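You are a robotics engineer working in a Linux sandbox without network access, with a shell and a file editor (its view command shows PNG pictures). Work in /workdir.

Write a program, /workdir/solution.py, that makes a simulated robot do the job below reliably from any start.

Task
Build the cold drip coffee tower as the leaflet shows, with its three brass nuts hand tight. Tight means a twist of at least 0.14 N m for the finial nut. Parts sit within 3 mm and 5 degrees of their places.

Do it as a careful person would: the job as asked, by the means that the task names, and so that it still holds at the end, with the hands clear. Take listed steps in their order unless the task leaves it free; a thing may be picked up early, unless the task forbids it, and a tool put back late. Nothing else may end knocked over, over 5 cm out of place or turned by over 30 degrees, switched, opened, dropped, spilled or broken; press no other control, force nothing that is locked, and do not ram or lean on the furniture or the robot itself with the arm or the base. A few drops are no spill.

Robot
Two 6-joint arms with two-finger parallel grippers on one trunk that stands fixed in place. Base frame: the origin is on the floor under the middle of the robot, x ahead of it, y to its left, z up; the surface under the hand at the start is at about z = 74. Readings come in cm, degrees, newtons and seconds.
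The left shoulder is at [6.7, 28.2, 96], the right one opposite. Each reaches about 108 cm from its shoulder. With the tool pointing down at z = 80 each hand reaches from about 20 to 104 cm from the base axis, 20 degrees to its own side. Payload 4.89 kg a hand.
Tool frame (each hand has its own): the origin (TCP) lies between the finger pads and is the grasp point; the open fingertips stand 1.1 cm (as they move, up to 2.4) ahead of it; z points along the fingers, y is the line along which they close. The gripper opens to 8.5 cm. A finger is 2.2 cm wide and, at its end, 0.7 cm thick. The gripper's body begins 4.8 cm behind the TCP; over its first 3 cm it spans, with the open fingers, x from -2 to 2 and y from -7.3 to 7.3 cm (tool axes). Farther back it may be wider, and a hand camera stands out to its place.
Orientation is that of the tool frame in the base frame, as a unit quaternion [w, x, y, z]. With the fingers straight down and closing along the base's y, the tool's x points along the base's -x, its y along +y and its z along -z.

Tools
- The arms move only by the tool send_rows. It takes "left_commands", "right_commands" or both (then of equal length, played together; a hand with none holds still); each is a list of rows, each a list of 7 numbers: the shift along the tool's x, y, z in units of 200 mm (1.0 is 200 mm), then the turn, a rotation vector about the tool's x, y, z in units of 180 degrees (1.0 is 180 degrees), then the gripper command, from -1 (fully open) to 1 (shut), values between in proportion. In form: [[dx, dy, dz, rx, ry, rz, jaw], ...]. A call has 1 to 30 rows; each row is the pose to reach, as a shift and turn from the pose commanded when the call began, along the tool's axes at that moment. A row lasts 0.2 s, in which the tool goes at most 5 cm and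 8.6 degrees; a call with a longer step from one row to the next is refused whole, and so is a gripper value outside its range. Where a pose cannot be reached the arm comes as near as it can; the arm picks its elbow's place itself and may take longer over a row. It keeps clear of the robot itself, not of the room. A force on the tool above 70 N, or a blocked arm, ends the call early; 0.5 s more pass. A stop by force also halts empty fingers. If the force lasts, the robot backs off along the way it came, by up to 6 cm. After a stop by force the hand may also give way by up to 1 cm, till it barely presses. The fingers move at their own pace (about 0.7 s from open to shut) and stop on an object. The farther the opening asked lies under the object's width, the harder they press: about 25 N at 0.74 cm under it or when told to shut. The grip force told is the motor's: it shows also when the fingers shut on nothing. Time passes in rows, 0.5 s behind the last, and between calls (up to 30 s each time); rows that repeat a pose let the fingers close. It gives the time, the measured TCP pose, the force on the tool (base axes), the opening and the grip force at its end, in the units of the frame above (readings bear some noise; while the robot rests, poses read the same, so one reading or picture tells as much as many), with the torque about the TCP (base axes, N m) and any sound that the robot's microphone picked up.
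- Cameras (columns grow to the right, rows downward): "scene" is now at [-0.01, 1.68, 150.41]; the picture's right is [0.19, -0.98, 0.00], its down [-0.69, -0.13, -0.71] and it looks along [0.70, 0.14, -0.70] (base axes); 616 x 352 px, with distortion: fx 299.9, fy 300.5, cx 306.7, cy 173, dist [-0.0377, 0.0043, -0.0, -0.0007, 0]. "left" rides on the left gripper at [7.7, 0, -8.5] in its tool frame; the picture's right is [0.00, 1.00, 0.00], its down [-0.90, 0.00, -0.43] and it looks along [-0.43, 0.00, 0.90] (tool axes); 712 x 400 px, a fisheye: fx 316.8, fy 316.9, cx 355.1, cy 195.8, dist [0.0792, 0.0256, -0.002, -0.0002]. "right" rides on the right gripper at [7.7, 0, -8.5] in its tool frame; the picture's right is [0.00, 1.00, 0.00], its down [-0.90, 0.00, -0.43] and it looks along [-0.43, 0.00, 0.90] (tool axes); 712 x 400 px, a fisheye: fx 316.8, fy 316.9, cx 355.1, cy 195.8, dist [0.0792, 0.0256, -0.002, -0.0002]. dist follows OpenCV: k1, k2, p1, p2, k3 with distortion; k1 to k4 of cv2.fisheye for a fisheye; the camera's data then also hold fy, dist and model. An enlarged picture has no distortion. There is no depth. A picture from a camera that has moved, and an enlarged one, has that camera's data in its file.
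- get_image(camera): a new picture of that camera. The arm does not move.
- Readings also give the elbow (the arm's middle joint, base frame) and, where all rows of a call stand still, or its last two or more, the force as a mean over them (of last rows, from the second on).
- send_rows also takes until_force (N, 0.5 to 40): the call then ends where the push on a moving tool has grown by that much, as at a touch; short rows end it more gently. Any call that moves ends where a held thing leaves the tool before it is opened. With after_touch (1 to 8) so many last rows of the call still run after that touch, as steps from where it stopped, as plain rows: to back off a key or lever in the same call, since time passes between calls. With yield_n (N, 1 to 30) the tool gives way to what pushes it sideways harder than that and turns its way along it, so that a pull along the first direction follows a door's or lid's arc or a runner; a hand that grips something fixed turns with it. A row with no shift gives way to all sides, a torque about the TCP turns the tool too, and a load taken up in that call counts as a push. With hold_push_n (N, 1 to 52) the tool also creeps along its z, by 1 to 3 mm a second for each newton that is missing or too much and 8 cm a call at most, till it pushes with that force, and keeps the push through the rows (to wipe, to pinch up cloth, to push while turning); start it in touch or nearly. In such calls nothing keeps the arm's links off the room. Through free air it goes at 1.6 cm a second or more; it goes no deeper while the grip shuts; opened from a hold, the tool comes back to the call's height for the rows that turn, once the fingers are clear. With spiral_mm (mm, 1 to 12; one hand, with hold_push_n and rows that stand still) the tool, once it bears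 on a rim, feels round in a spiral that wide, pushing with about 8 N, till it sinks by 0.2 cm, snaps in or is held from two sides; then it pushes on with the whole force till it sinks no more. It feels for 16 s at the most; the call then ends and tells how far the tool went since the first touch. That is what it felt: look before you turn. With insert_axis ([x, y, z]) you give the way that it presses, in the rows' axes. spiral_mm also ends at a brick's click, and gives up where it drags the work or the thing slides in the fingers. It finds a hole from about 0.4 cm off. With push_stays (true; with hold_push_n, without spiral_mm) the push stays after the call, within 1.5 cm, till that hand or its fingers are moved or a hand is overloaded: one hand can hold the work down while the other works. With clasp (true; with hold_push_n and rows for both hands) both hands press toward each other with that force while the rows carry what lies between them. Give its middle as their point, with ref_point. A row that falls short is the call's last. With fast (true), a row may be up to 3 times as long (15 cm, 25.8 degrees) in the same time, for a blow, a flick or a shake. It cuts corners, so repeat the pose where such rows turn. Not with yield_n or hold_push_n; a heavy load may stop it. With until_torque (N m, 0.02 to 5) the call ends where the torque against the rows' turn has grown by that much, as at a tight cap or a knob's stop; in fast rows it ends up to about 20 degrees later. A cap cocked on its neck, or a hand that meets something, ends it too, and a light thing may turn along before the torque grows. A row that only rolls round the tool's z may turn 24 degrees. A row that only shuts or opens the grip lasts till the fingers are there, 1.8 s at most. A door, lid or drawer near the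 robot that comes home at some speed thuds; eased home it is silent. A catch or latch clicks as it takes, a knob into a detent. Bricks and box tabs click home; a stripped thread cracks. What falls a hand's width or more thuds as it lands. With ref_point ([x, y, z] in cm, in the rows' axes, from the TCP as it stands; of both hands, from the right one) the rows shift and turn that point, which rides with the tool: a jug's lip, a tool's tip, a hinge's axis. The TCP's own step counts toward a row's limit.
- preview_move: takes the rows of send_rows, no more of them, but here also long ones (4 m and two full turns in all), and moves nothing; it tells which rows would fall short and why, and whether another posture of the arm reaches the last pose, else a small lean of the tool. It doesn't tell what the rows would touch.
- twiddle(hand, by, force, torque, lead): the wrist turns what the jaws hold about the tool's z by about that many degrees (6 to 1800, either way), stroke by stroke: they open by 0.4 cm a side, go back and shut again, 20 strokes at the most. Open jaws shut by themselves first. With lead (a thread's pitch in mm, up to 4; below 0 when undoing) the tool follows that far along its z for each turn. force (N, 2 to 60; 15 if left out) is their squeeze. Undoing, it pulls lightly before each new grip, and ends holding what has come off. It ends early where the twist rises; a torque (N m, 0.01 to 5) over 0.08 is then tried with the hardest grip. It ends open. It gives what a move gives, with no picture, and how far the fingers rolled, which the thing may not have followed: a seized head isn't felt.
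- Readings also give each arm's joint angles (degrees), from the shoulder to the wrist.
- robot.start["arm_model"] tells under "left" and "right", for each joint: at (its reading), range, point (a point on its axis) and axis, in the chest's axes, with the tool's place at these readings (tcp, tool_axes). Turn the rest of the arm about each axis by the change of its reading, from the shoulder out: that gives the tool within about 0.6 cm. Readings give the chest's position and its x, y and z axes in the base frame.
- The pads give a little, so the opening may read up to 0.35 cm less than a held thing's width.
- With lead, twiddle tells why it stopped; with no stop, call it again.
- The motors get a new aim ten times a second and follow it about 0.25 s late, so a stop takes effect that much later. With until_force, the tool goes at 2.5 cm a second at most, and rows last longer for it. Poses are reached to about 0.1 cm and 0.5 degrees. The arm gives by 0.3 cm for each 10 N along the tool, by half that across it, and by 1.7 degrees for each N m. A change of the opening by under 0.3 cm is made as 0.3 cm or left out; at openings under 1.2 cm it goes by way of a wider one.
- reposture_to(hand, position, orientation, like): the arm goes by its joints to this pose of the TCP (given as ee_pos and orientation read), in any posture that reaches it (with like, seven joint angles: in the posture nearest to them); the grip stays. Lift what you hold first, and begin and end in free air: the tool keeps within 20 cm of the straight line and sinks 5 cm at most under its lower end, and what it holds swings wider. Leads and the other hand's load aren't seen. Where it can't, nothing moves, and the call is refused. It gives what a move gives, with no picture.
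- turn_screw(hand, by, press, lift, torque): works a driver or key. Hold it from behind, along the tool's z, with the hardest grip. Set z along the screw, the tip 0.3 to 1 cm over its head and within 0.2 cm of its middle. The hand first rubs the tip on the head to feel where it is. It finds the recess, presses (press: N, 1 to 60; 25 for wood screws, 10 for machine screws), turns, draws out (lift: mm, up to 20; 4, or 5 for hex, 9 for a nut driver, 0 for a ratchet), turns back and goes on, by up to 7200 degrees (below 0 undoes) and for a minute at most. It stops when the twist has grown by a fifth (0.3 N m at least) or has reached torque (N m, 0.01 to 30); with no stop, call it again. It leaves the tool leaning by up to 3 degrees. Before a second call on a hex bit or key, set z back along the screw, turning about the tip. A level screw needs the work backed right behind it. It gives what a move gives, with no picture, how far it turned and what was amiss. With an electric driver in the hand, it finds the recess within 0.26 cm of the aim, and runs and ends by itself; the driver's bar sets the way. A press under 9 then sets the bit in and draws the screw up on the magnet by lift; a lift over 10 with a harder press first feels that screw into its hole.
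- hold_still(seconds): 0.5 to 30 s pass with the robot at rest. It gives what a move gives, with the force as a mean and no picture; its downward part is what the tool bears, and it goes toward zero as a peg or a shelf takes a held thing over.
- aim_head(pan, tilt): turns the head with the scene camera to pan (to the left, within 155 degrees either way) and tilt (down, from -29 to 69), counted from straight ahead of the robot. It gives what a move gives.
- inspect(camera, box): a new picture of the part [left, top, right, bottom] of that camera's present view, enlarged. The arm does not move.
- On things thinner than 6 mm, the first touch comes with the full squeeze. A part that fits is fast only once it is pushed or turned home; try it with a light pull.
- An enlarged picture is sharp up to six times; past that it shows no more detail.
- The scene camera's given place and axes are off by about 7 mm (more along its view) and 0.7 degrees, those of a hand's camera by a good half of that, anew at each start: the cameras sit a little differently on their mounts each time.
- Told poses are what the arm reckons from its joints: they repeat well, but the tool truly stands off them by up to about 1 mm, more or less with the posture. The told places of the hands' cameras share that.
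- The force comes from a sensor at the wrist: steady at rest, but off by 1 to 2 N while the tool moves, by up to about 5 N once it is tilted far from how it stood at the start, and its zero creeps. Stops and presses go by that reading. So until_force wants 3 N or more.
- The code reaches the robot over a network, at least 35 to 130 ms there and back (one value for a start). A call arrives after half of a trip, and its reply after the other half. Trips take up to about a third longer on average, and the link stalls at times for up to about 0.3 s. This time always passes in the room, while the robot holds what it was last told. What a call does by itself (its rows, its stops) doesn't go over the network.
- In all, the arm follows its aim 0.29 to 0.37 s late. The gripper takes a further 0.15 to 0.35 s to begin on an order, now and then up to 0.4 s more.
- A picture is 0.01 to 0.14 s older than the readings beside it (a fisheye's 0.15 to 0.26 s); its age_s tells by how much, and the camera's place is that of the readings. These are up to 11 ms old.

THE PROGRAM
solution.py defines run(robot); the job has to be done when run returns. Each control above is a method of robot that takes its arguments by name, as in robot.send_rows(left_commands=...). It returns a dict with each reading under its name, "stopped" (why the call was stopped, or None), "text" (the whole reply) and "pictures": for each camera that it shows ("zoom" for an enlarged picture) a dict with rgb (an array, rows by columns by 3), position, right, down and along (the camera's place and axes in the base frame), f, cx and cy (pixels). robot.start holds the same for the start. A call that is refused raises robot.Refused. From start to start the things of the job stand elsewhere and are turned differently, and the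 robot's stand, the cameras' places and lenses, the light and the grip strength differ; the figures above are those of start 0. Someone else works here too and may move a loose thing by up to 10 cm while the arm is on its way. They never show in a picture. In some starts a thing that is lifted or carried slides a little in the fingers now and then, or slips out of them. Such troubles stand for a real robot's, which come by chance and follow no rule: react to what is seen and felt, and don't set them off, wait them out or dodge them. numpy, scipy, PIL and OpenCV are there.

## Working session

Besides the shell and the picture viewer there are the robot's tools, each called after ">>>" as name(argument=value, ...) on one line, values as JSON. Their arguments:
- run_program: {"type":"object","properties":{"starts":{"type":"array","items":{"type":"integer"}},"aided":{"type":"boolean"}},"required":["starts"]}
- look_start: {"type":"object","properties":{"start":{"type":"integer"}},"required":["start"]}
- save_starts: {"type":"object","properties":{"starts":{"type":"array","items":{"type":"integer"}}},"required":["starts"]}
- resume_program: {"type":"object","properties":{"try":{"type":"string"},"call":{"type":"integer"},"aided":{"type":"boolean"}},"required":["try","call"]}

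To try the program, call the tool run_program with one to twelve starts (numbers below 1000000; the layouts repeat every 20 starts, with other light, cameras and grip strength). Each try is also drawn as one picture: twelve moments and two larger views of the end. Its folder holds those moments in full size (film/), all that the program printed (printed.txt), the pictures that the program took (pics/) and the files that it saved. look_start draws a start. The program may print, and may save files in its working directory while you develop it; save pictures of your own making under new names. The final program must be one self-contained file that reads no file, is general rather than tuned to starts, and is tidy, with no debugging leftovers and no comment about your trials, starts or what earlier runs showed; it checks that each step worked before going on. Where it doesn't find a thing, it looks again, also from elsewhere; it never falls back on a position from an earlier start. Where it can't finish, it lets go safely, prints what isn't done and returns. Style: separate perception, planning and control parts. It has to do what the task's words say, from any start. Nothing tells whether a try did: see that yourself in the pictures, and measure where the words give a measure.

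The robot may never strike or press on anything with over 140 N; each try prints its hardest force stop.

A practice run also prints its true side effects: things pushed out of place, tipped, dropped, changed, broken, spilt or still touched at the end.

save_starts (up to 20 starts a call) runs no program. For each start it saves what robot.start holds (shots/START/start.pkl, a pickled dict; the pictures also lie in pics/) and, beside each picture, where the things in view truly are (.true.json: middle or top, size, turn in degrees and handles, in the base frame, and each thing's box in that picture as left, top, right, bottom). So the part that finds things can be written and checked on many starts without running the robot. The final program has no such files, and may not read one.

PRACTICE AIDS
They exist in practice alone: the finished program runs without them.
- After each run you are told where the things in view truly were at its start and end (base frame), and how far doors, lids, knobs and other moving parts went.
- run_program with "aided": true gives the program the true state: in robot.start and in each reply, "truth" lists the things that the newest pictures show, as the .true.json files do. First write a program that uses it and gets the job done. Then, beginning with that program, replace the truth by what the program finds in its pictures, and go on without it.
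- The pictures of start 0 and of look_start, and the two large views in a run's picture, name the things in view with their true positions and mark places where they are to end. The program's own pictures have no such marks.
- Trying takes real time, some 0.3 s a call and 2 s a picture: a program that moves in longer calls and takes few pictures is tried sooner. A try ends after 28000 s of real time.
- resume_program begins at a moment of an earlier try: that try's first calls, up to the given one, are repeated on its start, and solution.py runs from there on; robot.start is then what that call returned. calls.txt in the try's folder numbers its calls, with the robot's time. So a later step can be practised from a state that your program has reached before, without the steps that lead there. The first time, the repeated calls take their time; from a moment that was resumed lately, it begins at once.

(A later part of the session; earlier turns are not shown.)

```bash
cd /workdir/dev; cat debug.py simplan.py simall.sh build.sh brief.sh mkresume.py lib.py; ls
```

```text
# ---- development hooks
import pickle as _pk, time as _time, traceback as _tb, base64 as _b64, zlib as _zl
np.set_printoptions(suppress=True, precision=2, linewidth=200)
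_LOG = []
_state = {"n": 0, "t": 0, "t0": _time.process_time()}
_print = print
_sv = step_values
_RESUME = None


def _p(*a):
    with open("debug.txt", "a") as f: _print(*a, file=f)


def print(*a):
    _p("!!", *a)
    _print(_state["n"], *[str(x)[:110] for x in a], flush=True)


def _wrap(owner, name, after=None, before=None):
    inner = getattr(owner, name) if not isinstance(owner, dict) else owner[name]

    def outer(*a, **k):
        if before: before(*a, **k)
        r = inner(*a, **k)
        if after: after(r, *a, **k)
        return r
    if isinstance(owner, dict): owner[name] = outer
    else: setattr(owner, name, outer)


class _Spy:
    def __init__(s, robot):
        s.r, s.start, s.Refused = robot, robot.start, robot.Refused

    def __getattr__(s, name):
        def call(**k):
            r = getattr(s.r, name)(**k)
            _state["n"] += 1
            if r.get("truth"): _state["truth"] = r["truth"]
            _state["t"] = r.get("time_s", _state.get("t"))
            if r.get("stopped") and "as was asked" not in r["stopped"]: _p("   STOP", _state["n"], name, r["stopped"])
            extra = [l for l in r["text"].split("\n") if not l.startswith(("left_", "right_", "time_s", "chest", "head pan", "stopped", "truth", "left joints", "right joints"))]
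            if extra and name != "inspect": _p("   TEXT", _state["n"], " | ".join(extra)[:330])
            return r
        return call


def _zoomed(view, hand, box):
    view.n = _state["n"]
    _LOG.append(dict(what="view", n=view.n, hand=hand.name, tool=view.tool, width=hand.width, mount=hand.mount,
                     told=view.told, truth=_state.pop("truth", None)))


def _things(me=None):
    return [(t.kind, t.pose, t.built_in, t is me) for t in _state["b"].room.things]


def _stood(r, view, thing, within, screens=()):
    d = _sv(r.pose @ inverse(thing.pose))
    _LOG.append(dict(what="standing", n=view.n, kind=thing.kind, prior=thing.pose, pose=r.pose, score=r.score, within=within,
                     built=thing.built_in, things=_things(thing)))
    _p(f"   see#{view.n} {thing.kind}{'*' * thing.built_in} at {place_of(r.pose)} moved {place_of(r.pose - thing.pose)} rot {d[3:]} score {r.score:.2f}")


def _held(r, view, kind, grip):
    d = _sv(inverse(view.tool) @ r.pose @ inverse(grip))
    _LOG.append(dict(what="held", n=view.n, kind=kind, prior=view.tool @ grip, pose=r.pose, score=r.score))
    _p(f"   held#{view.n} {kind} slip {d} score {r.score:.2f}")


def _mounted(r, views, foot, *a):
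    _LOG.append(dict(what="mount", ns=[v.n for v in views], prior=foot.pose, mount=r[0], pose=r[1].pose))
    _p(f"   mount {[v.n for v in views]} {_sv(shift(*-CAMERA_PLACE) @ r[0] @ shift(*CAMERA_PLACE))} foot {place_of(r[1].pose)} {yaw_of(r[1].pose):.2f} score {r[1].score:.2f}")


def _strayed(r, views, kind, known, area):
    _LOG.append(dict(what="strayed", ns=[v.n for v in views], kind=kind, area=area, things=_things(), pose=r and r.pose))
    _p(f"   strayed {kind} {[v.n for v in views]}", r and f"at {r.middle} tilt {tilt_of(r.pose):.0f} score {r.score:.2f}")


def _felt(r, hand, goal, force, stride):
    _p(f"   feel#{_state['n']} {'touch' if r else 'free'} off {place_of(hand.tool - goal)} F {hand.reading('contact_force')} T {hand.reading('ft_torque')}")


def _gripped(r, hand, opening):
    if opening < 8.4: _p(f"   grip {opening:.2f} -> {hand.width:.2f} {hand.reading('grasp_force'):.0f}N F {hand.reading('contact_force')}")


def _moving(b, move, stage=None):
    _p(f"[{_state['n']} t={_state['t']:.0f} cpu={_time.process_time() - _state['t0']:.0f}] {'FIT' if stage else 'PARK'} {move.thing.kind} {move.hand} pitch {move.grasp.pitch} from {place_of(move.thing.pose)} to {place_of(move.seat)}")


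def _followed(r, hand, legs, stride=4.0):
    d = _sv(inverse(legs[-1][-1]) @ hand.tool)
    if np.abs(d[:3]).max() > 0.2 or np.abs(d[3:]).max() > 0.8: _p(f"   follow#{_state['n']} miss {d}")


def _save(job):
    if any(h.move for h in job.hands): return
    th = job.room.things
    table = {k: v for k, v in vars(job.room.table).items() if k in ("top", "clutter")}
    _LOG.append(dict(what="state", n=_state["n"], blob=_zl.compress(_pk.dumps(dict(
        things=[(t.kind, t.pose, t.score, t.built_in) for t in th], back=job.room.back, table=table,
        stage_of={th.index(t): LEAFLET.index(s) for t, s in job.stage_of.items()}, lost=[th.index(t) for t in job.lost],
        hands={h.name: (h.aim, h.opening, h.mount, h.camera, {k: (v if k != "rgb" else v.shape) for k, v in h.lens.items()}) for h in job.hands},
        bases={k: a.base for k, a in job.room.arms.items()})))))


def _restore(job, blob):
    s = _pk.loads(_zl.decompress(blob))
    th = job.room.things = [Thing(*t) for t in s["things"]]
    job.room.back = s["back"]
    tm = job.room.table = TableMap.__new__(TableMap)
    vars(tm).update(s["table"])
    tm.points = place_of(pose_grid(*(np.arange(a, b, tm.CELL) for a, b in zip(*WORK_AREA)), TABLE_Z))
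    tm.inside, tm.from_clutter = tm.distances(tm.top == 0), tm.distances(tm.clutter)
    job.stage_of = {th[i]: LEAFLET[k] for i, k in s["stage_of"].items()}
    job.lost = [th[i] for i in s["lost"]]
    for h in job.hands:
        h.aim, h.opening, h.mount, h.camera, h.lens = s["hands"][h.name]
        h.lens["rgb"] = np.zeros(h.lens["rgb"], np.uint8)
        job.room.arms[h.name].base = s["bases"][h.name]


_G = globals()
_wrap(Hand, "zoom", _zoomed)
_wrap(Hand, "feel", _felt)
_wrap(Hand, "grip", _gripped)
_wrap(Hand, "follow", _followed)
_wrap(Hand, "screw", lambda r, h, *a: _p(f"   screw#{_state['n']} at {place_of(h.tool)} tilt {180 - tilt_of(h.tool):.1f} w {h.width}"))
_wrap(Fitter, "lower", lambda r, f, h, seat, *a: _p(f"   proud {r:.2f} side {(h.move.thing.pose - seat)[:2, 3]}"))
_wrap(Fitter, "tighten", lambda r, f, h, nut, g: _p(f"   tight {r} back {_sv(inverse(nut.pose @ g.tool) @ h.tool)} T {h.reading('ft_torque')}"))
_wrap(Scout, "find_again", before=lambda b, t: _p(f"   search {t.kind} from {place_of(t.pose)}"))
_wrap(_G, "standing", _stood)
_wrap(_G, "strayed", _strayed)
_wrap(_G, "in_the_fingers", _held)
_wrap(_G, "camera_mount", _mounted)
_wrap(Fitter, "fit", before=_moving)
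_wrap(Fitter, "park", before=_moving)
_wrap(Fitter, "draw", before=lambda b, move, leg: _p(f"[{_state['n']}] TOW from {place_of(leg[0])} to {place_of(leg[-1])}"))
_wrap(Job, "__init__", lambda r, b, robot: _state.update(b=b))
_wrap(Job, "advance", before=_save)
_wrap(Scout, "take_stock", lambda r, b: _p("stock", " ".join(f"{t.kind[:6]}{place_of(t.pose)[:2].round()}{t.score:.2f}" for t in b.room.things if "column" not in t.kind)))
_run = run


def run(robot):
    if _RESUME:
        n, start, blob = _pk.loads(_b64.b64decode(_RESUME))
        _state["n"] = n
        for k, v in start.items(): robot.start.setdefault(k, v)
        for h in HANDS: robot.start.setdefault("pictures", {}).setdefault(h, start["pictures"][h])
        Scout.take_stock = lambda s: _restore(_state["b"], blob)
    try:
        _run(_Spy(robot))
    except Exception:
        _tb.print_exc()
    finally:
        _pk.dump(_LOG, open("log.pkl", "wb"))
exec(open('/workdir/dev/lib.py').read())
S=pickle.load(open('/workdir/dev/stock.pkl','rb')); MP=pickle.load(open('/workdir/dev/maps.pkl','rb'))
def room_of(s):
    st=start_of(s); th=[Thing(*t) for t in S[s] if t[0]!='leaflet']; tm=TableMap.__new__(TableMap); vars(tm).update(MP[s])
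    room=Room({h:Arm(st,h) for h in HANDS}); room.furnish(th,tm); return room
def do(room,m,hover,log):
    t=m.thing; T=t.pose@m.spin@m.grasp.tool; a=T@shift(z=-m.grasp.back_off); G=m.seat@m.grasp.tool
    if room.route(m.hand,HOMES[m.hand],a,m.grasp.width+1.4) is None: log.append('NOROUTE-IN')
    car=carry(inverse(m.grasp.tool),thinned(SHAPES[t.kind].edges,80)[:,:3])
    if room.imagined([t]).route(m.hand,shift(z=first_lift(t.kind))@T,shift(z=hover)@G,m.grasp.width,car) is None: log.append('NOROUTE-CARRY')
    if t.kind=='shelf' and t.pose[2,3]>74.4: room.table.add_clutter(t)
    t.pose=m.seat
    if room.route(m.hand,shift(z=hover)@G,HOMES[m.hand],m.grasp.width+.9) is None: log.append('NOROUTE-OUT')
def sim(s,jit=0):
    room=room_of(s); foot=room.of_kind('foot')[0]; log=[]; t0=time.time(); p0=place_of(foot.pose)[:2].round()
    try:
        for it in range(20):
            tow=plan_tow(room,foot)
            if tow is None: break
            if tow.in_the_way:
                m=freeing_move(room,tow.in_the_way[0],keep_off=tow.path)
                do(room,m,hover_height(m.thing.kind),log); log.append('park '+m.thing.kind)
            else:
                h=unit((tow.path[-1]@tow.post-tow.path[0]@tow.post)[:2,3]); m=peg_moves(room,foot,tow.post,h)[0]
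                foot.pose=tow.path[min(10,len(tow.path)-1)]; log.append(f'T{m.hand[0]}{m.grasp.pitch or ""}')
        log.append(f'{p0}->{place_of(foot.pose)[:2].round()}'); foot.built_in=True
        stages=list(LEAFLET)
        for it in range(50):
            if not stages: break
            m,st=next_move(room,stages); do(room,m,st.hover if st else hover_height(m.thing.kind),log)
            if st: m.thing.built_in=True; stages=[x for x in stages if x is not st]
            log.append(f'{m.thing.kind[:4] if st else m.thing.kind[:5].upper()}:{m.hand[0]}{m.grasp.pitch or ""}')
    except Mishap as e: log.append('!!!'+str(e))
    print(s,round(time.time()-t0),' '.join(log),flush=True)
if __name__=='__main__':
    for s in sys.argv[1:]: sim(int(s))
export OMP_NUM_THREADS=1 OPENBLAS_NUM_THREADS=1; cd /workdir; (python dev/simplan.py 0 1 2 3 4 5 6 7 8 9 > /tmp/p0.txt 2>&1 & python dev/simplan.py 10 11 12 13 14 15 16 17 18 19 > /tmp/p1.txt 2>&1; wait); cat /tmp/p0.txt /tmp/p1.txt
cd /workdir; if [ "$1" = final ]; then cat dev/src/*.py > solution.py; else cat dev/src/*.py dev/debug.py > solution.py; fi; python -c "exec(open('solution.py').read())" && wc -l solution.py
# brief.sh RUNDIR : the log without noise
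sed -E 's/(left|right) joints allow a turn about the tool.s z of: \[[^]]*\]( \| )?//g' $1/debug.txt | grep -v -E '^   TEXT [0-9]+ *$'
"""usage: mkresume.py RUN START N [extra.py]: builds solution.py that resumes from the saved state at call N"""
import sys,pickle,base64,subprocess
run,start,n=map(int,sys.argv[1:4])
log=pickle.load(open(f'/workdir/runs/{run:03d}_start{start}/log.pkl','rb'))
e=[e for e in log if e['what']=='state' and e['n']==n]
if not e: print([e['n'] for e in log if e['what']=='state']); sys.exit()
st=pickle.load(open('/workdir/shots/0/start.pkl','rb'))
keep={k:st[k] for k in ('arm_model','chest axes','chest position')}
keep['pictures']={h:{k:v for k,v in st['pictures'][h].items() if k!='rgb'} for h in ('left','right')}
subprocess.run(['bash','/workdir/dev/build.sh'])
with open('/workdir/solution.py','a') as f:
    f.write('\n_RESUME = %r\n'%base64.b64encode(pickle.dumps((n,keep,e[0]['blob']))))
    for x in sys.argv[4:]: f.write(open(x).read())
import glob,pickle,sys,time,json
sys.path.insert(0,'/workdir/dev')
from mont import mont
for f in sorted(glob.glob('/workdir/dev/src/*.py')): exec(compile(open(f).read(),f,'exec'))
np.set_printoptions(suppress=True,precision=3,linewidth=200)
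def load(run): return pickle.load(open(glob.glob(f'/workdir/runs/{run}*/log.pkl')[0],'rb'))
def tool_of(r,h):
    w,x,y,z=r[h+'_orientation']; T=shift(*r[h+'_ee_pos']); T[:3,:3]=Rotation.from_quat([x,y,z,w]).as_matrix(); return T
def view_of(p,mount=np.eye(4)):
    v=View(p,tool_of(p['pose'],p['hand']),p['pose'][p['hand']+'_width'],mount); v.hand=p['hand']; v.raw=p; v.rgb=p['rgb']; return v
def overlay(v,shape,pose,screens=NO_SCREENS,im=None,col=(0,255,0),gain=True,r=3):
    if im is None:
        im=v.rgb[:,:,::-1].copy()
        if gain: im=(255*(im/np.percentile(im,99)).clip(0,1)**0.7).astype(np.uint8)
    e=seen_edges(shape.at(pose),v.eye,screens)
    for a,b in v.pixels(e[:,:3]):
        if abs(a)<5000 and abs(b)<5000: cv2.circle(im,(int(round(a*4)),int(round(b*4))),r,col,-1,cv2.LINE_AA,2)
    return im
def survey_log(s): return pickle.load(open(glob.glob(f'/workdir/runs/01[23]_start{s}/log.pkl')[0],'rb'))
def start_of(s): return pickle.load(open(f'/workdir/shots/{s}/start.pkl','rb'))
NAMES={'tower foot':'foot','tower shelf':'shelf','carafe funnel':'funnel','amber grounds barrel':'barrel','drip spreader':'spreader','drip valve':'valve'}
def truth_of(s):
    return [dict(t,name=NAMES.get(t['name'],t['name'])) for t in json.load(open(f'/workdir/shots/{s}/pics/000_scene.true.json'))['things']]
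def plan_view(views,k=5,z=74.5):
    X,Y=np.meshgrid(np.arange(120,52,-1/k),np.arange(84,-62,-1/k),indexing='ij')
    P=np.stack([X,Y,np.full_like(X,z)],-1); out=np.zeros(X.shape+(3,),np.uint8); best=np.full(X.shape,1e9)
    for v in views:
        px=v.pixels(P); d=np.abs(Y-v.eye[1]); d[sample(v.clear,px)<0.5]=1e9
        im=(255*(v.rgb/np.percentile(v.rgb.reshape(-1,3),75,axis=0)*0.7).clip(0,1)).astype(np.uint8)
        w=cv2.remap(im,px.astype(np.float32),None,cv2.INTER_AREA); m=d<best; out[m]=w[m]; best[m]=d[m]
    return out[:,:,::-1].copy()
def true_pose(t):
    c=t['centre']; P=shift(c[0],c[1],t['foot_top_z'][0])@turn(z=t['yaw'])
    if t['name']=='foot': P=P@inverse(FOOT_MIDDLE)
    if t['name']=='shelf': P=shift(c[0],c[1],c[2]-0.6)@turn(z=t['yaw'])@inverse(SHELF_MIDDLE)
    return P
class Run:
    def __init__(s,run,start):
        s.dir=f'/workdir/runs/{run:03d}_start{start}'; s.log=pickle.load(open(s.dir+'/log.pkl','rb'))
        s.meta={e['n']:e for e in s.log if e['what']=='view'}
        s.files=dict(zip(s.meta,sorted((f[:-4] for f in glob.glob(s.dir+'/pics/*_zoom.png')),key=lambda f:int(f.split('/')[-1].split('_')[0]))))
    def view(s,n):
        e=s.meta[n]; f=s.files[n]; p=json.load(open(f+'.json')); p['rgb']=cv2.imread(f+'.png')[:,:,::-1].copy()
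        assert np.allclose(p['position'],e['told'][:3,3],atol=0.02)
        v=View(p,e['tool'],e['width'],e['mount']); v.rgb=p['rgb']; v.hand=e['hand']; v.n=n; v.truth=e.get('truth'); return v
    def fits(s,what,kind=None): return [e for e in s.log if e['what']==what and kind in (None,e.get('kind'))]
def crop(im,v,pts,size=400,pad=1.25):
    p=v.pixels(pts); c=(p.min(0)+p.max(0))/2; h=(p.max(0)-p.min(0)).max()/2*pad; k=size/(2*h)
    return cv2.warpAffine(im,np.array([[k,0,size/2-k*c[0]],[0,k,size/2-k*c[1]]]),(size,size),flags=cv2.INTER_CUBIC)
def plain(v): return overlay(v,Shape(),np.eye(4)) if False else (255*(v.rgb[:,:,::-1]/np.percentile(v.rgb,99)).clip(0,1)**0.7).astype(np.uint8)
base.py
brief.sh
build.sh
cal1.npy
debug.py
dimfit.py
e1.py
evcal.py
evheld.py
fitround.py
lib.py
maps.pkl
meas.py
mkresume.py
mont.py
show.py
simall.sh
simplan.py
src
src_v1
src_v2
stock.pkl
survey_mounts.pkl
```

```bash
cd /workdir/dev; cat e1.py; ls /tmp/*.py 2>/dev/null; ls ../runs; bash brief.sh ../runs/021_start* | cut -c1-220 | head -80
```

```text
def run(robot):
    b=Bot(robot)
    b.jmove('right',[45,-50,110],DOWN)
    for h,y,yaw in [('left',58,-90),('left',42,90),('left',22,90),('right',0,-90),('right',-20,-90),('right',-38,90)]:
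        if (h,y)==('right',0): b.jmove('left',[45,50,110],DOWN)
        R=toolR(yaw,-12); p=np.array([83,y,116])+R@np.array([-7.7,0,8.5])
        b.jmove(h,p,R)
        b.zbox(h,[155,0,555,240],'sq')
    b.save()
/tmp/a.py
/tmp/cal.py
/tmp/col.py
/tmp/d.py
/tmp/f.py
/tmp/pv.py
/tmp/t.py
/tmp/u.py
/tmp/u2.py
/tmp/u3.py
/tmp/v.py
/tmp/x1.py
/tmp/x2.py
/tmp/x3.py
/tmp/x4.py
002_start1
003_start0
004_start0
005_start0
006_start1
007_start1
008_start3
009_start10
009_start3
010_start3
011_start0
012_start0
012_start1
012_start2
012_start3
012_start4
012_start5
012_start6
012_start7
012_start8
012_start9
013_start10
013_start11
013_start12
013_start13
013_start14
013_start15
013_start16
013_start17
013_start18
013_start19
014_start1
014_start17
015_start1
015_start11
015_start17
015_start3
016_start0
017_start0
017_start1
017_start11
017_start3
018_start1
019_start3
020_start3
021_start3
022_start11
   TEXT 323 taken
## start 323 t=0 at [ 68.64   2.88 103.26] yaw 135.0 roll -23.4 T [-0.12  0.04  0.  ] F [-0.2  0.3  0.3] w 2.13 [('long', -56.0, 83.2), ('stud', -56.0, 95.2)] [(-56.0, 88.4), (-56.0, 100.0)]
[-21.65  33.88  61.68   0.11   0.23 -23.37]
[-21.58  33.76  61.7   -0.    -0.   125.  ]
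   TEXT 325 taken
## turned 102 325 t=871.0 at [ 68.62   2.88 103.23] yaw 39.0 roll -119.4 T [0.01 0.14 0.02] F [-0.2  0.3  5.6] w 2.13 [('long', -56.0, 83.2), ('stud', -56.0, 95.2)] [(-56.0, 88.4), (-56.0, 100.0)]
   grip 3.20 -> 3.16 0N F [ 0.1 -0.1  0.1]
   grip 1.20 -> 2.16 31N F [-0.4 -0.1 -0.5]
   TEXT 331 taken
## turned 249 331 t=888.3 at [ 68.7    2.85 102.94] yaw 43.5 roll -115.0 T [-0.03  0.14  0.01] F [-0.5  0.7  8.1] w 2.16 [('long', -56.0, 83.2), ('stud', -57.0, 95.2)] [(-56.0, 88.4), (-56.0, 99.6)]
   grip 3.20 -> 3.16 0N F [ 0.1  0.  -0.2]
   grip 1.20 -> 2.13 31N F [ 0.1  0.1 -0.3]
   TEXT 337 taken
## turned 250 337 t=906.8 at [ 68.61   2.86 102.9 ] yaw 43.2 roll -115.2 T [-0.01  0.04  0.01] F [-1.2 -1.1  7.6] w 2.13 [('long', -56.0, 83.2), ('stud', -58.0, 95.2)] [(-56.0, 88.4), (-56.0, 99.6)]
   grip 3.20 -> 3.16 0N F [ 0.  -0.1 -0.3]
   grip 1.20 -> 2.13 31N F [ 0.3  0.2 -0.5]
   TEXT 343 taken
## turned 250 343 t=924.8 at [ 68.67   2.89 102.86] yaw 43.7 roll -114.8 T [0.07 0.07 0.01] F [-0.9 -0.1  7.8] w 2.13 [('long', -56.0, 83.2), ('stud', -59.0, 95.2)] [(-56.0, 88.4), (-56.0, 99.6)]
   grip 3.20 -> 3.16 0N F [ 0.2 -0.4 -0.4]
   grip 1.20 -> 2.13 31N F [ 0.2 -0.3 -0.1]
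   TEXT 349 taken
## turned 250 349 t=942.9 at [ 68.64   2.88 102.89] yaw 43.1 roll -115.4 T [-0.06  0.01  0.02] F [0.5 0.3 6.9] w 2.13 [('long', -56.0, 83.2), ('stud', -60.0, 95.2)] [(-56.0, 88.4), (-56.0, 99.6)]
   grip 3.20 -> 3.16 0N F [ 0.2  0.3 -0.3]
   grip 1.20 -> 2.13 31N F [-0.1  0.2 -0.6]
   TEXT 355 taken
## turned 250 355 t=960.2 at [ 68.65   2.84 102.89] yaw 43.6 roll -114.9 T [-0.06  0.09  0.01] F [-0.9  0.4  9.3] w 2.13 [('long', -56.0, 83.2), ('stud', -60.0, 95.2)] [(-56.0, 88.4), (-56.0, 99.6)]
   grip 3.20 -> 3.16 0N F [0.  0.3 0.2]
   grip 1.20 -> 2.13 31N F [ 0.5 -0.1 -0.6]
   TEXT 361 taken
## turned 250 361 t=977.4 at [ 68.62   2.9  102.84] yaw 43.4 roll -115.0 T [-0.15  0.11  0.  ] F [-0.8 -0.4  6.9] w 2.13 [('long', -57.0, 83.2), ('stud', -61.0, 95.2)] [(-56.0, 88.4), (-56.0, 99.6)]
   grip 3.20 -> 3.16 0N F [ 0.5  0.1 -0.1]
   grip 1.20 -> 2.13 31N F [ 0.2 -0.3 -0.5]
   TEXT 367 taken
## turned 250 367 t=994.7 at [ 68.67   2.89 102.87] yaw 43.4 roll -115.0 T [-0.08 -0.1   0.01] F [-0.6  0.1  8.7] w 2.13 [('long', -57.0, 83.2), ('stud', -61.0, 95.2)] [(-56.0, 88.4), (-57.0, 99.6)]
   grip 3.20 -> 3.16 0N F [-0.3  0.2 -0.4]
   grip 1.20 -> 2.13 32N F [ 0.2 -0.3 -0.5]
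   TEXT 373 taken
## turned 250 373 t=1012.0 at [ 68.62   2.87 102.88] yaw 43.4 roll -115.1 T [0.01 0.07 0.01] F [-0.6  0.1  8.9] w 2.13 [('long', -57.0, 83.2), ('stud', -61.0, 95.2)] [(-56.0, 88.4), (-56.0, 99.6)]
   grip 3.20 -> 3.16 0N F [-0.1  0.1 -0.4]
   grip 1.20 -> 2.13 32N F [ 0.6  0.3 -0.1]
   STOP 378 send_rows stopped in row 19 (left hand): the torque grew by the amount asked; the commanded pose is now the measured one
   TEXT 379 taken
## turned 250 379 t=1028.0 at [ 68.56   2.89 102.96] yaw 127.7 roll -30.7 T [-0.03  0.08 -0.15] F [-0.3 -0.5  0.8] w 2.13 [('long', -55.0, 83.3), ('stud', -54.0, 95.2)] [(-54.0, 88.4), (-49.0, 99.8)]
   grip 3.20 -> 3.16 0N F [0.2 0.2 0. ]
   TEXT 381 taken
## open 381 t=1029.4 at [ 68.71   2.88 102.93] yaw 128.6 roll -30.0 T [-0.05  0.04 -0.02] F [0.2 0.2 0. ] w 3.16 [('long', -58.0, 83.2), ('stud', -60.0, 95.2)] [(-56.0, 88.4), (-56.0, 99.6)]
   STOP 383 twiddle the twist at the wrist rose to the torque asked for
   TEXT 383 fingers rolled: 8.0 | strokes: 2
   screw#383 at [ 68.73   2.91 102.92] tilt 0.2 w 3.35
   TEXT 384 taken
## twiddled 384 t=1048.3 at [ 68.73   2.91 102.92] yaw -100.3 roll 101.2 T [-0.02  0.08 -0.02] F [0.5 0.  0.2] w 3.35 [('long', -59.0, 83.3), ('stud', -61.0, 95.2)] [(-56.0, 88.4), (-56.0, 99.6)]
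```

```bash
cat /tmp/x3.py; echo ------; cat /tmp/x4.py; echo -----; cd /workdir/dev; bash brief.sh ../runs/022_start* | cut -c1-220 | head -60
```

```text
def _run(robot):
    hand = Hand(robot, "left")
    hand.opening = 1.2
    arm = Arm(robot.start, "left")
    at = np.array([68.61, 2.84])
    def tell(tag):
        r = hand.robot.get_image(camera="scene")
        cols = [(t["name"][:4], t["yaw"], t["centre"][2]) for t in r["truth"] if "column" in t["name"] and np.hypot(*(np.array(t["centre"][:2]) - at)) < 1]
        sh = [(t["yaw"], t["centre"][2]) for t in r["truth"] if "shelf" in t["name"]]
        _p(f"## {tag} {_state['n']} t={_state['t']} at {place_of(hand.tool)} yaw {yaw_of(hand.tool):.1f} roll {hand.reading('joint angles')[-1]} T {hand.reading('ft_torque')} F {hand.reading('contact_force')} w {hand.width} {cols} {sh}")
    tell("start")
    _p(arm.angles(hand.tool))
    base = shift(*hand.tool[:2, 3], 100.2 + 0.75 + 2.44) @ pointing_down(yaw_of(hand.tool) + 180)
    roll = arm.angles(base)[5]
    base = base @ turn(z=roll - 125)
    _p(arm.angles(base))
    def wind():
        tools = arm.sweep(hand.aim, base)
        hand.send(list(thinned(tools, len(tools) // 5 + 2)) + [base] * 2)
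        hand.aim = hand.tool
    for stroke in range(14):
        if stroke:
            hand.grip(3.2)
            wind()
            hand.grip(1.2)
        here = hand.aim
        span = 125 + arm.angles(here)[5]
        stop = hand.send([here] * 4 + [here @ turn(z=a) for a in np.arange(12, span, 12)], hold_push_n=PUSHN, until_torque=0.1)
        hand.aim = hand.tool
        tell(f"turned {span:.0f}")
        if stop: break
    hand.grip(3.2)
    tell("open")
    base = base @ shift(z=0.45)
    wind()
    hand.screw(90, 0.2)
    tell("twiddled")
PUSHN = 8
------

def _insert(self, hand, move, stage):
    thing, base = move.thing, base_of(self.room, stage)
    spin = inverse(seat_of(self.room, stage)) @ move.seat
    rng = np.random.default_rng(0)
    def tell(tag):
        r = hand.robot.get_image(camera="scene")
        cols = [(t["yaw"], *t["centre"]) for t in r["truth"] if "studded" in t["name"]]
        sh = [(t["yaw"], *t["centre"], t["foot_top_z"]) for t in r["truth"] if "shelf" in t["name"] and t["centre"][2] > 95]
        _p(f"## {tag} t={_state['t']} proud {(thing.pose - seat)[:3, 3]} F {hand.reading('contact_force')} {sh} {cols}")
    for attempt in range(12):
        self.hands.travel(hand, shift(z=stage.hover) @ move.seat @ move.grasp.tool)
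        self.check_grip(hand, hand.look(thing.outline()))
        seat = seat_of(self.room, stage) @ spin
        off = shift(*rng.normal(0, 0.05, 2)) @ seat @ turn(z=rng.normal(0, 0.3))
        proud = self.lower(hand, off, stage.depth)
        tell(f"lowered {attempt}")
        if proud > 0.2:
            down = [float(part) for part in -hand.aim[2, :3]]
            if attempt % 2 == 0:
                hand.send([hand.aim] * 5, hold_push_n=10, spiral_mm=5, insert_axis=down)
            else:
                here, k = hand.aim, np.arange(25)
                size = np.sin(np.pi * k / 24) ** 0.7
                mid = shift(*place_of(thing.pose))
                hand.send([shift(0.35 * s * math.cos(a * 0.9), 0.35 * s * math.sin(a * 0.9)) @ mid @ turn(z=1.5 * s * math.sin(a * 0.55)) @ inverse(mid) @ here for a, s in zip(k, size)], hold_push_n=4)
            hand.aim = hand.tool
            tell("spiral" if attempt % 2 == 0 else "wiggle")
        hand.glide(shift(z=3) @ hand.aim, 0.4)
    raise ValueError("done")
Fitter.insert = _insert
-----
[282 t=0 cpu=0] FIT shelf left pitch 0 from [92.97 32.86 75.26] to [74.97 10.65 99.  ]
   see#284 shelf* at [75.06 10.7  87.8 ] moved [ 0.08  0.06 -0.  ] rot [ 0.   -0.   -0.17] score 0.94
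   see#286 shelf at [93.01 32.86 75.3 ] moved [0.04 0.01 0.04] rot [-0.33 -0.27 -0.02] score 0.96
   feel#289 free off [-0.06  0.02 -0.03] F [-0.6  0.2  0.3] T [-0.04 -0.09  0.03]
   grip 4.45 -> 5.44 38N F [-1.   0.1  1.5]
   follow#293 miss [ 0.05  0.32 -0.13  0.16 -0.04 -0.47]
   held#294 shelf slip [ 0.07 -0.02  0.22  0.01  0.55  0.26] score 0.58
   feel#296 free off [0.02 0.02 0.01] F [-0.4  0.3 -1. ] T [-0.05 -0.12  0.02]
   feel#298 touch off [-0.07  0.02  2.28] F [-0.7 -0.4  1.9] T [ 0.   -0.05  0.03]
   proud 1.11 side [-0.1 -0. ]
   TEXT 299 taken
## lowered 0 t=798.8 proud [-0.09 -0.01  1.11] F [-0.7 -0.4  1.9] [(154.0, 74.2, 9.2, 100.7, [100.1, 101.3])] [(-117.0, 81.4, 11.1, 95.2), (63.0, 71.7, 15.9, 95.2), (64.0, 72.4, 5.1, 95.2)]
   TEXT 300 the left tool went since the first touch: [-0.22, -0.46, 0.05]
   TEXT 301 taken
## spiral t=816.2 proud [-0.32 -0.45  1.14] F [0.7 0.9 6.4] [(154.0, 74.0, 8.8, 100.7, [100.1, 101.4])] [(-118.0, 81.2, 10.8, 95.2), (62.0, 71.6, 15.6, 95.2), (63.0, 72.2, 4.9, 95.2)]
   follow#302 miss [-0.04  0.07  0.43 -0.22  0.13  0.  ]
   held#304 shelf slip [ 0.07 -0.01  0.22  0.02  0.48  0.25] score 0.57
   feel#306 free off [-0.01  0.04 -0.03] F [-0.7  0.7 -1.3] T [-0.1  -0.15  0.02]
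   feel#308 touch off [-0.11  0.02  2.27] F [-0.3 -0.2  0.9] T [ 0.02 -0.08  0.03]
   proud 1.10 side [-0.14 -0.02]
   TEXT 309 taken
## lowered 1 t=832.9 proud [-0.13 -0.05  1.1 ] F [-0.3 -0.2  0.9] [(154.0, 74.2, 9.2, 100.7, [100.1, 101.3])] [(-118.0, 81.4, 11.1, 95.2), (63.0, 71.7, 15.9, 95.2), (63.0, 72.4, 5.1, 95.2)]
   TEXT 311 taken
## wiggle t=838.7 proud [-0.05  0.01  1.08] F [-1.3 -0.2  0.9] [(153.0, 74.3, 9.2, 100.7, [100.1, 101.3])] [(-118.0, 81.5, 11.1, 95.2), (63.0, 71.7, 15.9, 95.2), (63.0, 72.4, 5.1, 95.2)]
   held#314 shelf slip [ 0.09 -0.02  0.23 -0.02  0.51  0.27] score 0.58
   feel#316 free off [-0.07  0.01  0.04] F [-0.9  0.3 -0.7] T [-0.06 -0.19  0.02]
   feel#319 touch off [0.02 0.03 1.18] F [0.1 0.2 0.8] T [-0.11  0.06  0.02]
   proud -0.00 side [0.06 0.03]
   TEXT 320 taken
## lowered 2 t=857.9 proud [ 0.12  0.07 -0.  ] F [0.1 0.2 0.8] [(153.0, 74.4, 9.3, 99.6, [99.0, 100.2])] [(-118.0, 81.4, 11.1, 95.2), (63.0, 71.7, 15.9, 95.2), (63.0, 72.4, 5.1, 95.2)]
   held#323 shelf slip [ 0.08 -0.03  0.22 -0.01  0.42  0.24] score 0.59
   feel#325 free off [ 0.    0.03 -0.05] F [-0.5  0.8 -1. ] T [-0.12 -0.14  0.03]
   feel#327 touch off [-0.01  0.02  2.27] F [-0.6  0.   1.2] T [-0.02 -0.06  0.04]
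   proud 1.09 side [-0.03 -0.01]
   TEXT 328 taken
## lowered 3 t=874.7 proud [-0.1  -0.04  1.09] F [-0.6  0.   1.2] [(154.0, 74.2, 9.2, 100.7, [100.1, 101.3])] [(-118.0, 81.4, 11.1, 95.2), (63.0, 71.7, 15.9, 95.2), (63.0, 72.4, 5.1, 95.2)]
   TEXT 330 taken
## wiggle t=880.5 proud [-0.08  0.01  1.09] F [-0.5 -0.1  2.8] [(153.0, 74.2, 9.2, 100.7, [100.1, 101.3])] [(-118.0, 81.4, 11.1, 95.2), (63.0, 71.7, 15.9, 95.2), (63.0, 72.4, 5.1, 95.2)]
   held#333 shelf slip [ 0.09 -0.01  0.21  0.03  0.42  0.31] score 0.55
   feel#335 free off [-0.03  0.01 -0.03] F [-0.5 -0.1 -1.2] T [ 0.   -0.12  0.02]
   feel#337 touch off [-0.   -0.03  2.29] F [-0.2  0.3  0.4] T [-0.06 -0.03  0.03]
   proud 1.12 side [-0.02 -0.04]
   TEXT 338 taken
## lowered 4 t=897.1 proud [-0.13 -0.05  1.12] F [-0.2  0.3  0.4] [(153.0, 74.1, 9.2, 100.7, [100.1, 101.3])] [(-118.0, 81.4, 11.1, 95.2), (63.0, 71.7, 15.9, 95.2), (63.0, 72.3, 5.1, 95.2)]
   TEXT 339 the left tool went since the first touch: [-0.21, -0.46, 0.03]
   TEXT 340 taken
## spiral t=914.5 proud [-0.38 -0.52  1.18] F [0.5 0.8 6.1] [(153.0, 73.9, 8.7, 100.7, [100.1, 101.4])] [(-118.0, 81.3, 10.8, 95.2), (62.0, 71.6, 15.6, 95.2), (63.0, 72.2, 4.8, 95.2)]
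   follow#341 miss [-0.07  0.03  0.4  -0.53  0.21  0.  ]
   held#343 shelf slip [ 0.1  -0.01  0.17 -0.01  0.48  0.3 ] score 0.53
   feel#345 free off [-0.03  0.04 -0.07] F [-0.1 -0.1 -0.8] T [ 0.   -0.06  0.02]
   feel#347 touch off [-0.06  0.07  2.32] F [0.1 0.3 0.4] T [-0.04 -0.04  0.02]
   proud 1.15 side [-0.05  0.04]
   TEXT 348 taken
## lowered 5 t=931.1 proud [-0.09  0.02  1.15] F [0.1 0.3 0.4] [(153.0, 74.2, 9.2, 100.7, [100.1, 101.3])] [(-118.0, 81.4, 11.1, 95.2), (62.0, 71.7, 15.9, 95.2), (63.0, 72.3, 5.1, 95.2)]
   TEXT 350 taken
## wiggle t=936.9 proud [-0.08 -0.01  1.15] F [-0.9 -0.4  1. ] [(153.0, 74.2, 9.2, 100.7, [100.1, 101.3])] [(-117.0, 81.4, 11.1, 95.2), (62.0, 71.7, 15.9, 95.2), (64.0, 72.3, 5.1, 95.2)]
   held#353 shelf slip [ 0.09 -0.01  0.18 -0.    0.43  0.32] score 0.57
   feel#355 free off [0.02 0.01 0.04] F [-0.9  0.4 -0.8] T [-0.06 -0.2   0.02]
   feel#358 touch off [0.06 0.02 1.24] F [-0.5  0.1  1.6] T [-0.09 -0.06  0.05]
   proud 0.07 side [0.04 0.01]
```

```bash
cd /workdir; for s in 0 1 3 11; do echo == $s; grep -E "FIT|proud" runs/017_start$s/debug.txt | sed -E 's/.*FIT ([a-z ]+) (left|right).*/\n\1:/; s/ *proud ([-0-9.]+) side.*/ \1/' | tr -d '\n' | sed -E 's/([a-z][a-z ]+:)/ | \1/g'; echo; done; grep -A3 -E "proud (0\.[3-9]|1\.|2\.)" runs/017_start{0,1,3,11}/debug.txt | grep -E "feel|proud" | cut -c1-170 | head -40
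```

```text
== 0
 0.04 -0.42 | carafe: 0.07 | funnel: 0.09 | long column: -0.07 | long column: 0.06 | long column: -0.11 | shelf: 2.73 -0.04 | filter holder: 0.06 | filter disc: 0.09 | barrel: -0.02 | spreader: | spreader: 0.02 | studded column: 0.09 | studded column: -1.10 | studded column: 1.28 0.06 | shelf: | shelf: 1.15 1.03 1.05 -0.20 | shelf: 0.46 | nut: 0.58 -0.08 | nut: 0.66 | nut: -0.01 -0.08 | nut: 0.61 | valve: 0.00 | water glass: -0.15 | lid: -0.01
== 1
 0.06 | carafe: 0.16 | funnel: -0.07 | long column: 0.06 | long column: 0.02 | long column: -0.01 | shelf: 0.12 | filter holder: 0.07 | filter disc: -0.04 | barrel: 0.03 | spreader: 0.10 | studded column: 0.05 | studded column: -0.06 | studded column: 0.23 | shelf: 0.18 | nut: | nut: | nut: 0.03 -1.15 | nut: 1.23 1.23 1.21 -0.02 | nut: -0.79 | nut: 0.56 | nut: -0.10 | nut: 0.60
== 3
 | carafe: 0.02 | funnel: | funnel: 0.06 | long column: -0.11 | long column: 0.01 | long column: -0.05 | shelf: -0.00 | filter holder: 0.01 | filter disc: 0.09 | barrel: 0.04 | spreader: 0.18 | studded column: -0.02 | studded column: -0.02 | studded column: 0.07 | shelf: 1.13 | nut: 0.58 -0.06 | nut: 0.60 0.02 | nut: 0.53 | valve: -0.03 | water glass: 0.02 | lid: -0.00
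== 11
 | carafe: 0.01 | funnel: 0.09 | long column: 0.12 | long column: 0.01 | long column: 0.02 | shelf: 0.01 | filter holder: -0.02 | filter disc: 0.05 | barrel: -0.10 | spreader: 0.13 | studded column: -0.11 | studded column: -0.08 | studded column: -0.11 | shelf: 1.17 1.14 1.25 0.15 | shelf: -0.03 | nut: 0.52 | nut: 0.50 -0.26 | nut:
runs/017_start0/debug.txt:   proud 2.73 side [-0.02 -0.07]
runs/017_start0/debug.txt:   proud 1.28 side [ 0.07 -0.02]
runs/017_start0/debug.txt:   proud 1.15 side [-0.06  0.05]
runs/017_start0/debug.txt-   feel#416 touch off [0.01 0.01 1.83] F [ 0.5 -1.1  1.1] T [0.18 0.02 0.  ]
runs/017_start0/debug.txt:   proud 1.03 side [0.01 0.05]
runs/017_start0/debug.txt-   feel#424 touch off [-0.02  0.01  1.79] F [ 1.3 -0.2  1. ] T [0.08 0.07 0.01]
runs/017_start0/debug.txt:   proud 1.05 side [0.03 0.02]
runs/017_start0/debug.txt-   feel#432 touch off [-0.02  0.06  1.46] F [ 0.9 -0.7  1.9] T [0.12 0.07 0.  ]
runs/017_start0/debug.txt:   proud 0.46 side [-0.01  0.02]
runs/017_start0/debug.txt-   feel#461 touch off [0.03 0.02 0.82] F [ 0.7 -0.2  2.3] T [0.01 0.03 0.05]
runs/017_start0/debug.txt:   proud 0.58 side [-0.01 -0.02]
runs/017_start0/debug.txt:   proud 0.66 side [-0.07 -0.05]
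runs/017_start0/debug.txt:   proud 0.61 side [-0.03 -0.01]
runs/017_start1/debug.txt:   proud 1.23 side [0.02 0.04]
runs/017_start1/debug.txt:   proud 1.23 side [0.01 0.02]
runs/017_start1/debug.txt:   proud 1.21 side [0.02 0.02]
runs/017_start1/debug.txt:   proud 0.56 side [-0.   -0.06]
runs/017_start1/debug.txt:   proud 0.60 side [-0.04 -0.03]
runs/017_start3/debug.txt:   proud 1.13 side [-0.02 -0.11]
runs/017_start3/debug.txt-   feel#319 touch off [-0.02  0.11  0.89] F [0.7 0.3 1.2] T [ 0.01  0.02 -0.01]
runs/017_start3/debug.txt:   proud 0.58 side [0.05 0.01]
runs/017_start3/debug.txt:   proud 0.60 side [-0.01 -0.07]
runs/017_start3/debug.txt:   proud 0.53 side [0.01 0.01]
runs/017_start11/debug.txt:   proud 1.17 side [-0.09 -0.07]
runs/017_start11/debug.txt-   feel#300 touch off [0.03 0.01 1.96] F [-0.7  0.1  1.6] T [-0.05 -0.15  0.02]
runs/017_start11/debug.txt:   proud 1.14 side [0.01 0.03]
runs/017_start11/debug.txt-   feel#308 touch off [0.03 0.02 1.23] F [0.  0.4 1.1] T [-0.06 -0.08  0.02]
runs/017_start11/debug.txt:   proud 1.25 side [0.01 0.1 ]
runs/017_start11/debug.txt-   feel#316 touch off [ 0.04 -0.05  1.6 ] F [-0.9  0.7  1.7] T [-0.12  0.02  0.01]
runs/017_start11/debug.txt:   proud 0.52 side [ 0.12 -0.08]
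runs/017_start11/debug.txt:   proud 0.50 side [-0.02 -0.01]
```

```bash
cd /workdir; bash dev/brief.sh runs/017_start0 | grep -B14 -A14 "proud -1.10" | cut -c1-200; echo; bash dev/brief.sh runs/017_start1 | grep -B14 -A6 -E "proud (-1.15|-0.79)" | cut -c1-200
```

```text
   proud 0.09 side [0.09 0.  ]
   grip 2.90 -> 2.89 0N F [0.1 0.4 0.3]
   see#330 studded column* at [71.02  8.48 89.  ] moved [ 0.06  0.01 -0.  ] rot [0.   0.   0.67] score 0.87
[330 t=844 cpu=46] FIT studded column left pitch 15 from [ 73.34 -22.03  75.  ] to [81.14 12.14 89.  ]
   follow#334 miss [-0.1   0.23 -0.1  -0.08 -0.14 -0.18]
   see#335 studded column at [ 73.55 -21.96  75.  ] moved [ 0.21  0.07 -0.  ] rot [-0.    0.   -0.17] score 0.83
   follow#336 miss [-0.12  0.2  -0.08  0.03  0.03 -0.37]
   feel#337 free off [ 0.25 -0.06  0.16] F [ 1.4 -0.9  0.6] T [ 0.18  0.17 -0.01]
   grip 1.00 -> 2.00 21N F [ 1.2 -0.9  0.3]
   follow#339 miss [-0.12  0.21 -0.15 -0.12 -0.14 -0.35]
   held#342 studded column slip [ 0.51  0.04  1.56 -0.11  0.94  0.19] score 0.24
   see#342 shelf* at [75.05 13.37 87.8 ] moved [ 0.06  0.12 -0.  ] rot [-0.    0.    0.06] score 0.99
   feel#344 free off [ 0.11 -0.01  0.15] F [ 1.1  1.  -0.3] T [-0.11  0.13 -0.03]
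   feel#347 free off [0.07 0.02 0.1 ] F [ 1.1  1.2 -0.1] T [-0.14  0.13 -0.02]
   proud -1.10 side [0.   0.01]
   grip 2.90 -> 2.89 0N F [1.1 0.7 0.4]
   see#350 studded column* at [81.37 12.33 89.  ] moved [ 0.16  0.05 -0.  ] rot [-0.    0.    1.05] score 0.90
[350 t=896 cpu=47] FIT studded column left pitch 0 from [ 72.71 -16.86  75.  ] to [72.92 19.24 89.  ]
   follow#351 miss [-0.17 -0.04 -0.21 -0.    0.   -0.22]
   see#352 studded column at [ 73.08 -16.7   75.  ] moved [ 0.37  0.17 -0.  ] rot [-0.   -0.    0.26] score 0.93
   follow#353 miss [-0.2  -0.03 -0.16  0.11  0.01 -0.43]
   feel#354 free off [ 0.22 -0.04  0.12] F [0.7 0.  0.4] T [0.   0.09 0.03]
   grip 1.00 -> 2.00 22N F [ 0.6 -0.4  0.8]
   held#359 studded column slip [-0.1   0.02  0.36 -0.17 -0.86  0.08] score 0.24
   see#359 shelf* at [75.09 13.36 87.8 ] moved [ 0.04 -0.   -0.  ] rot [-0.    0.   -0.03] score 0.89
   feel#361 free off [0.01 0.01 0.06] F [ 0.7 -0.2 -0.1] T [0.05 0.1  0.01]
   feel#363 touch off [ 0.07 -0.01  2.48] F [ 0.6 -0.4  1.2] T [0.09 0.08 0.02]
   proud 1.28 side [ 0.07 -0.02]
   held#366 studded column slip [ 0.17  0.05  0.06 -0.12 -0.27  0.08] score 0.48

   grip 1.20 -> 2.48 39N F [-0.4  0.4 -0.2]
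   held#455 nut slip [ 0.1   0.01  0.04 -0.    0.01 -0.  ] score 0.25
   feel#457 free off [ 0.01 -0.05 -0.05] F [-0.1  0.4 -1. ] T [-0.06 -0.02  0.04]
   feel#459 touch off [ 0.01 -0.11  1.23] F [ 0.7 -0.1  0.2] T [0.04 0.07 0.04]
   proud 0.03 side [ 0.01 -0.07]
   grip 3.10 -> 3.12 0N F [ 0.3  0.2 -0.4]
   see#462 nut at [67.92 42.24 75.08] moved [ 0.04 -0.44  0.  ] rot [ 0.   -0.    3.47] score 0.50
[462 t=1198 cpu=53] PARK nut left pitch -45 from [67.92 42.24 75.08] to [68.8 43.6 74. ]
   see#464 nut at [68.03 42.18 75.08] moved [ 0.11 -0.06  0.  ] rot [ 0.   -0.    4.36] score 0.42
   feel#466 free off [ 0.04  0.07 -0.07] F [-0.3 -0.4 -1.5] T [-0.02  0.05  0.04]
   grip 1.20 -> 2.37 39N F [-0.2 -0.4 -0.9]
   held#471 nut slip [-1.37 -0.    1.24  0.   -0.2   0.01] score 0.27
   feel#473 free off [-0.05  0.06 -0.02] F [-0.9  0.2 -1.2] T [-0.01 -0.06  0.1 ]
   feel#475 free off [-0.01  0.04  0.04] F [-0.6  0.3 -0.4] T [-0.03  0.07  0.1 ]
   proud -1.15 side [ 0.02 -0.01]
   grip 3.10 -> 3.08 0N F [ 0.4  0.3 -0.6]
   see#478 nut at [69.28 43.66 74.  ] moved [ 0.48  0.06 -0.  ] rot [0. 0. 0.] score 0.53
[478 t=1235 cpu=54] FIT nut left pitch 0 from [69.28 43.66 74.  ] to [ 71.65   7.31 100.2 ]
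   see#480 nut at [68.99 43.97 74.  ] moved [-0.3   0.32  0.  ] rot [ 0.  0. -0.] score 0.45
   feel#482 free off [-0.01  0.06  0.04] F [-0.4  0.3 -0.3] T [-0.04 -0.05  0.06]
   grip 1.20 -> 2.52 39N F [-0.8  0.9 -0.4]
--
   see#537 nut at [67.21 18.08 75.03] moved [-0.01 -0.14  0.  ] rot [ 0.   -0.   -1.85] score 0.93
   feel#539 free off [ 0.01 -0.06  0.  ] F [-0.1 -0.2 -0.2] T [0.02 0.   0.06]
   grip 1.20 -> 2.12 38N F [-0.1  0.1  0. ]
   STOP 542 send_rows stopped in row 22 (left hand): the held thing left the tool; the commanded pose is now the measured one
!! Setback: the nut slipped out of the fingers
   search nut from [65.51 17.62 86.13]
   strayed nut [545, 549, 552] at [62.9  18.32 75.05] tilt 88 score 0.49
[552 t=1436 cpu=60] PARK nut left pitch 60 from [61.63 18.62 74.99] to [ 70.1  -30.8   75.08]
   see#555 nut at [61.7  18.64 74.99] moved [ 0.07  0.02 -0.  ] rot [ 0.    0.   -1.14] score 0.94
   feel#557 free off [-0.03 -0.01  0.01] F [ 0.6 -0.3 -0.1] T [0.05 0.06 0.05]
   grip 1.20 -> 2.12 35N F [ 0.6  0.  -0.2]
   held#563 nut slip [-0.43 -0.    0.64 -0.   -0.15  0.01] score 0.88
   feel#565 free off [ 0.01  0.02 -0.06] F [ 0.   0.4 -1.7] T [-0.06 -0.05  0.01]
   feel#567 touch off [0.07 0.02 0.41] F [0.1 0.5 0. ] T [-0.06 -0.06 -0.01]
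   proud -0.79 side [0.06 0.01]
   grip 3.10 -> 3.16 0N F [-0.3  0.8 -1. ]
   see#570 nut at [ 70.41 -31.02  75.08] moved [ 0.31 -0.22  0.  ] rot [ 0.    0.   -1.29] score 0.93
[570 t=1486 cpu=60] PARK nut right pitch -45 from [ 70.41 -31.02  75.08] to [ 68.8 -30.8  74. ]
   see#574 nut at [ 70.57 -30.91  75.08] moved [0.16 0.11 0.  ] rot [-0.   -0.    0.85] score 0.84
   feel#576 free off [-0.04  0.15 -0.15] F [ 1.7 -2.9  0.7] T [0.31 0.22 0.3 ]
   grip 1.20 -> 2.16 35N F [ 1.6 -3.1  0.7]
```

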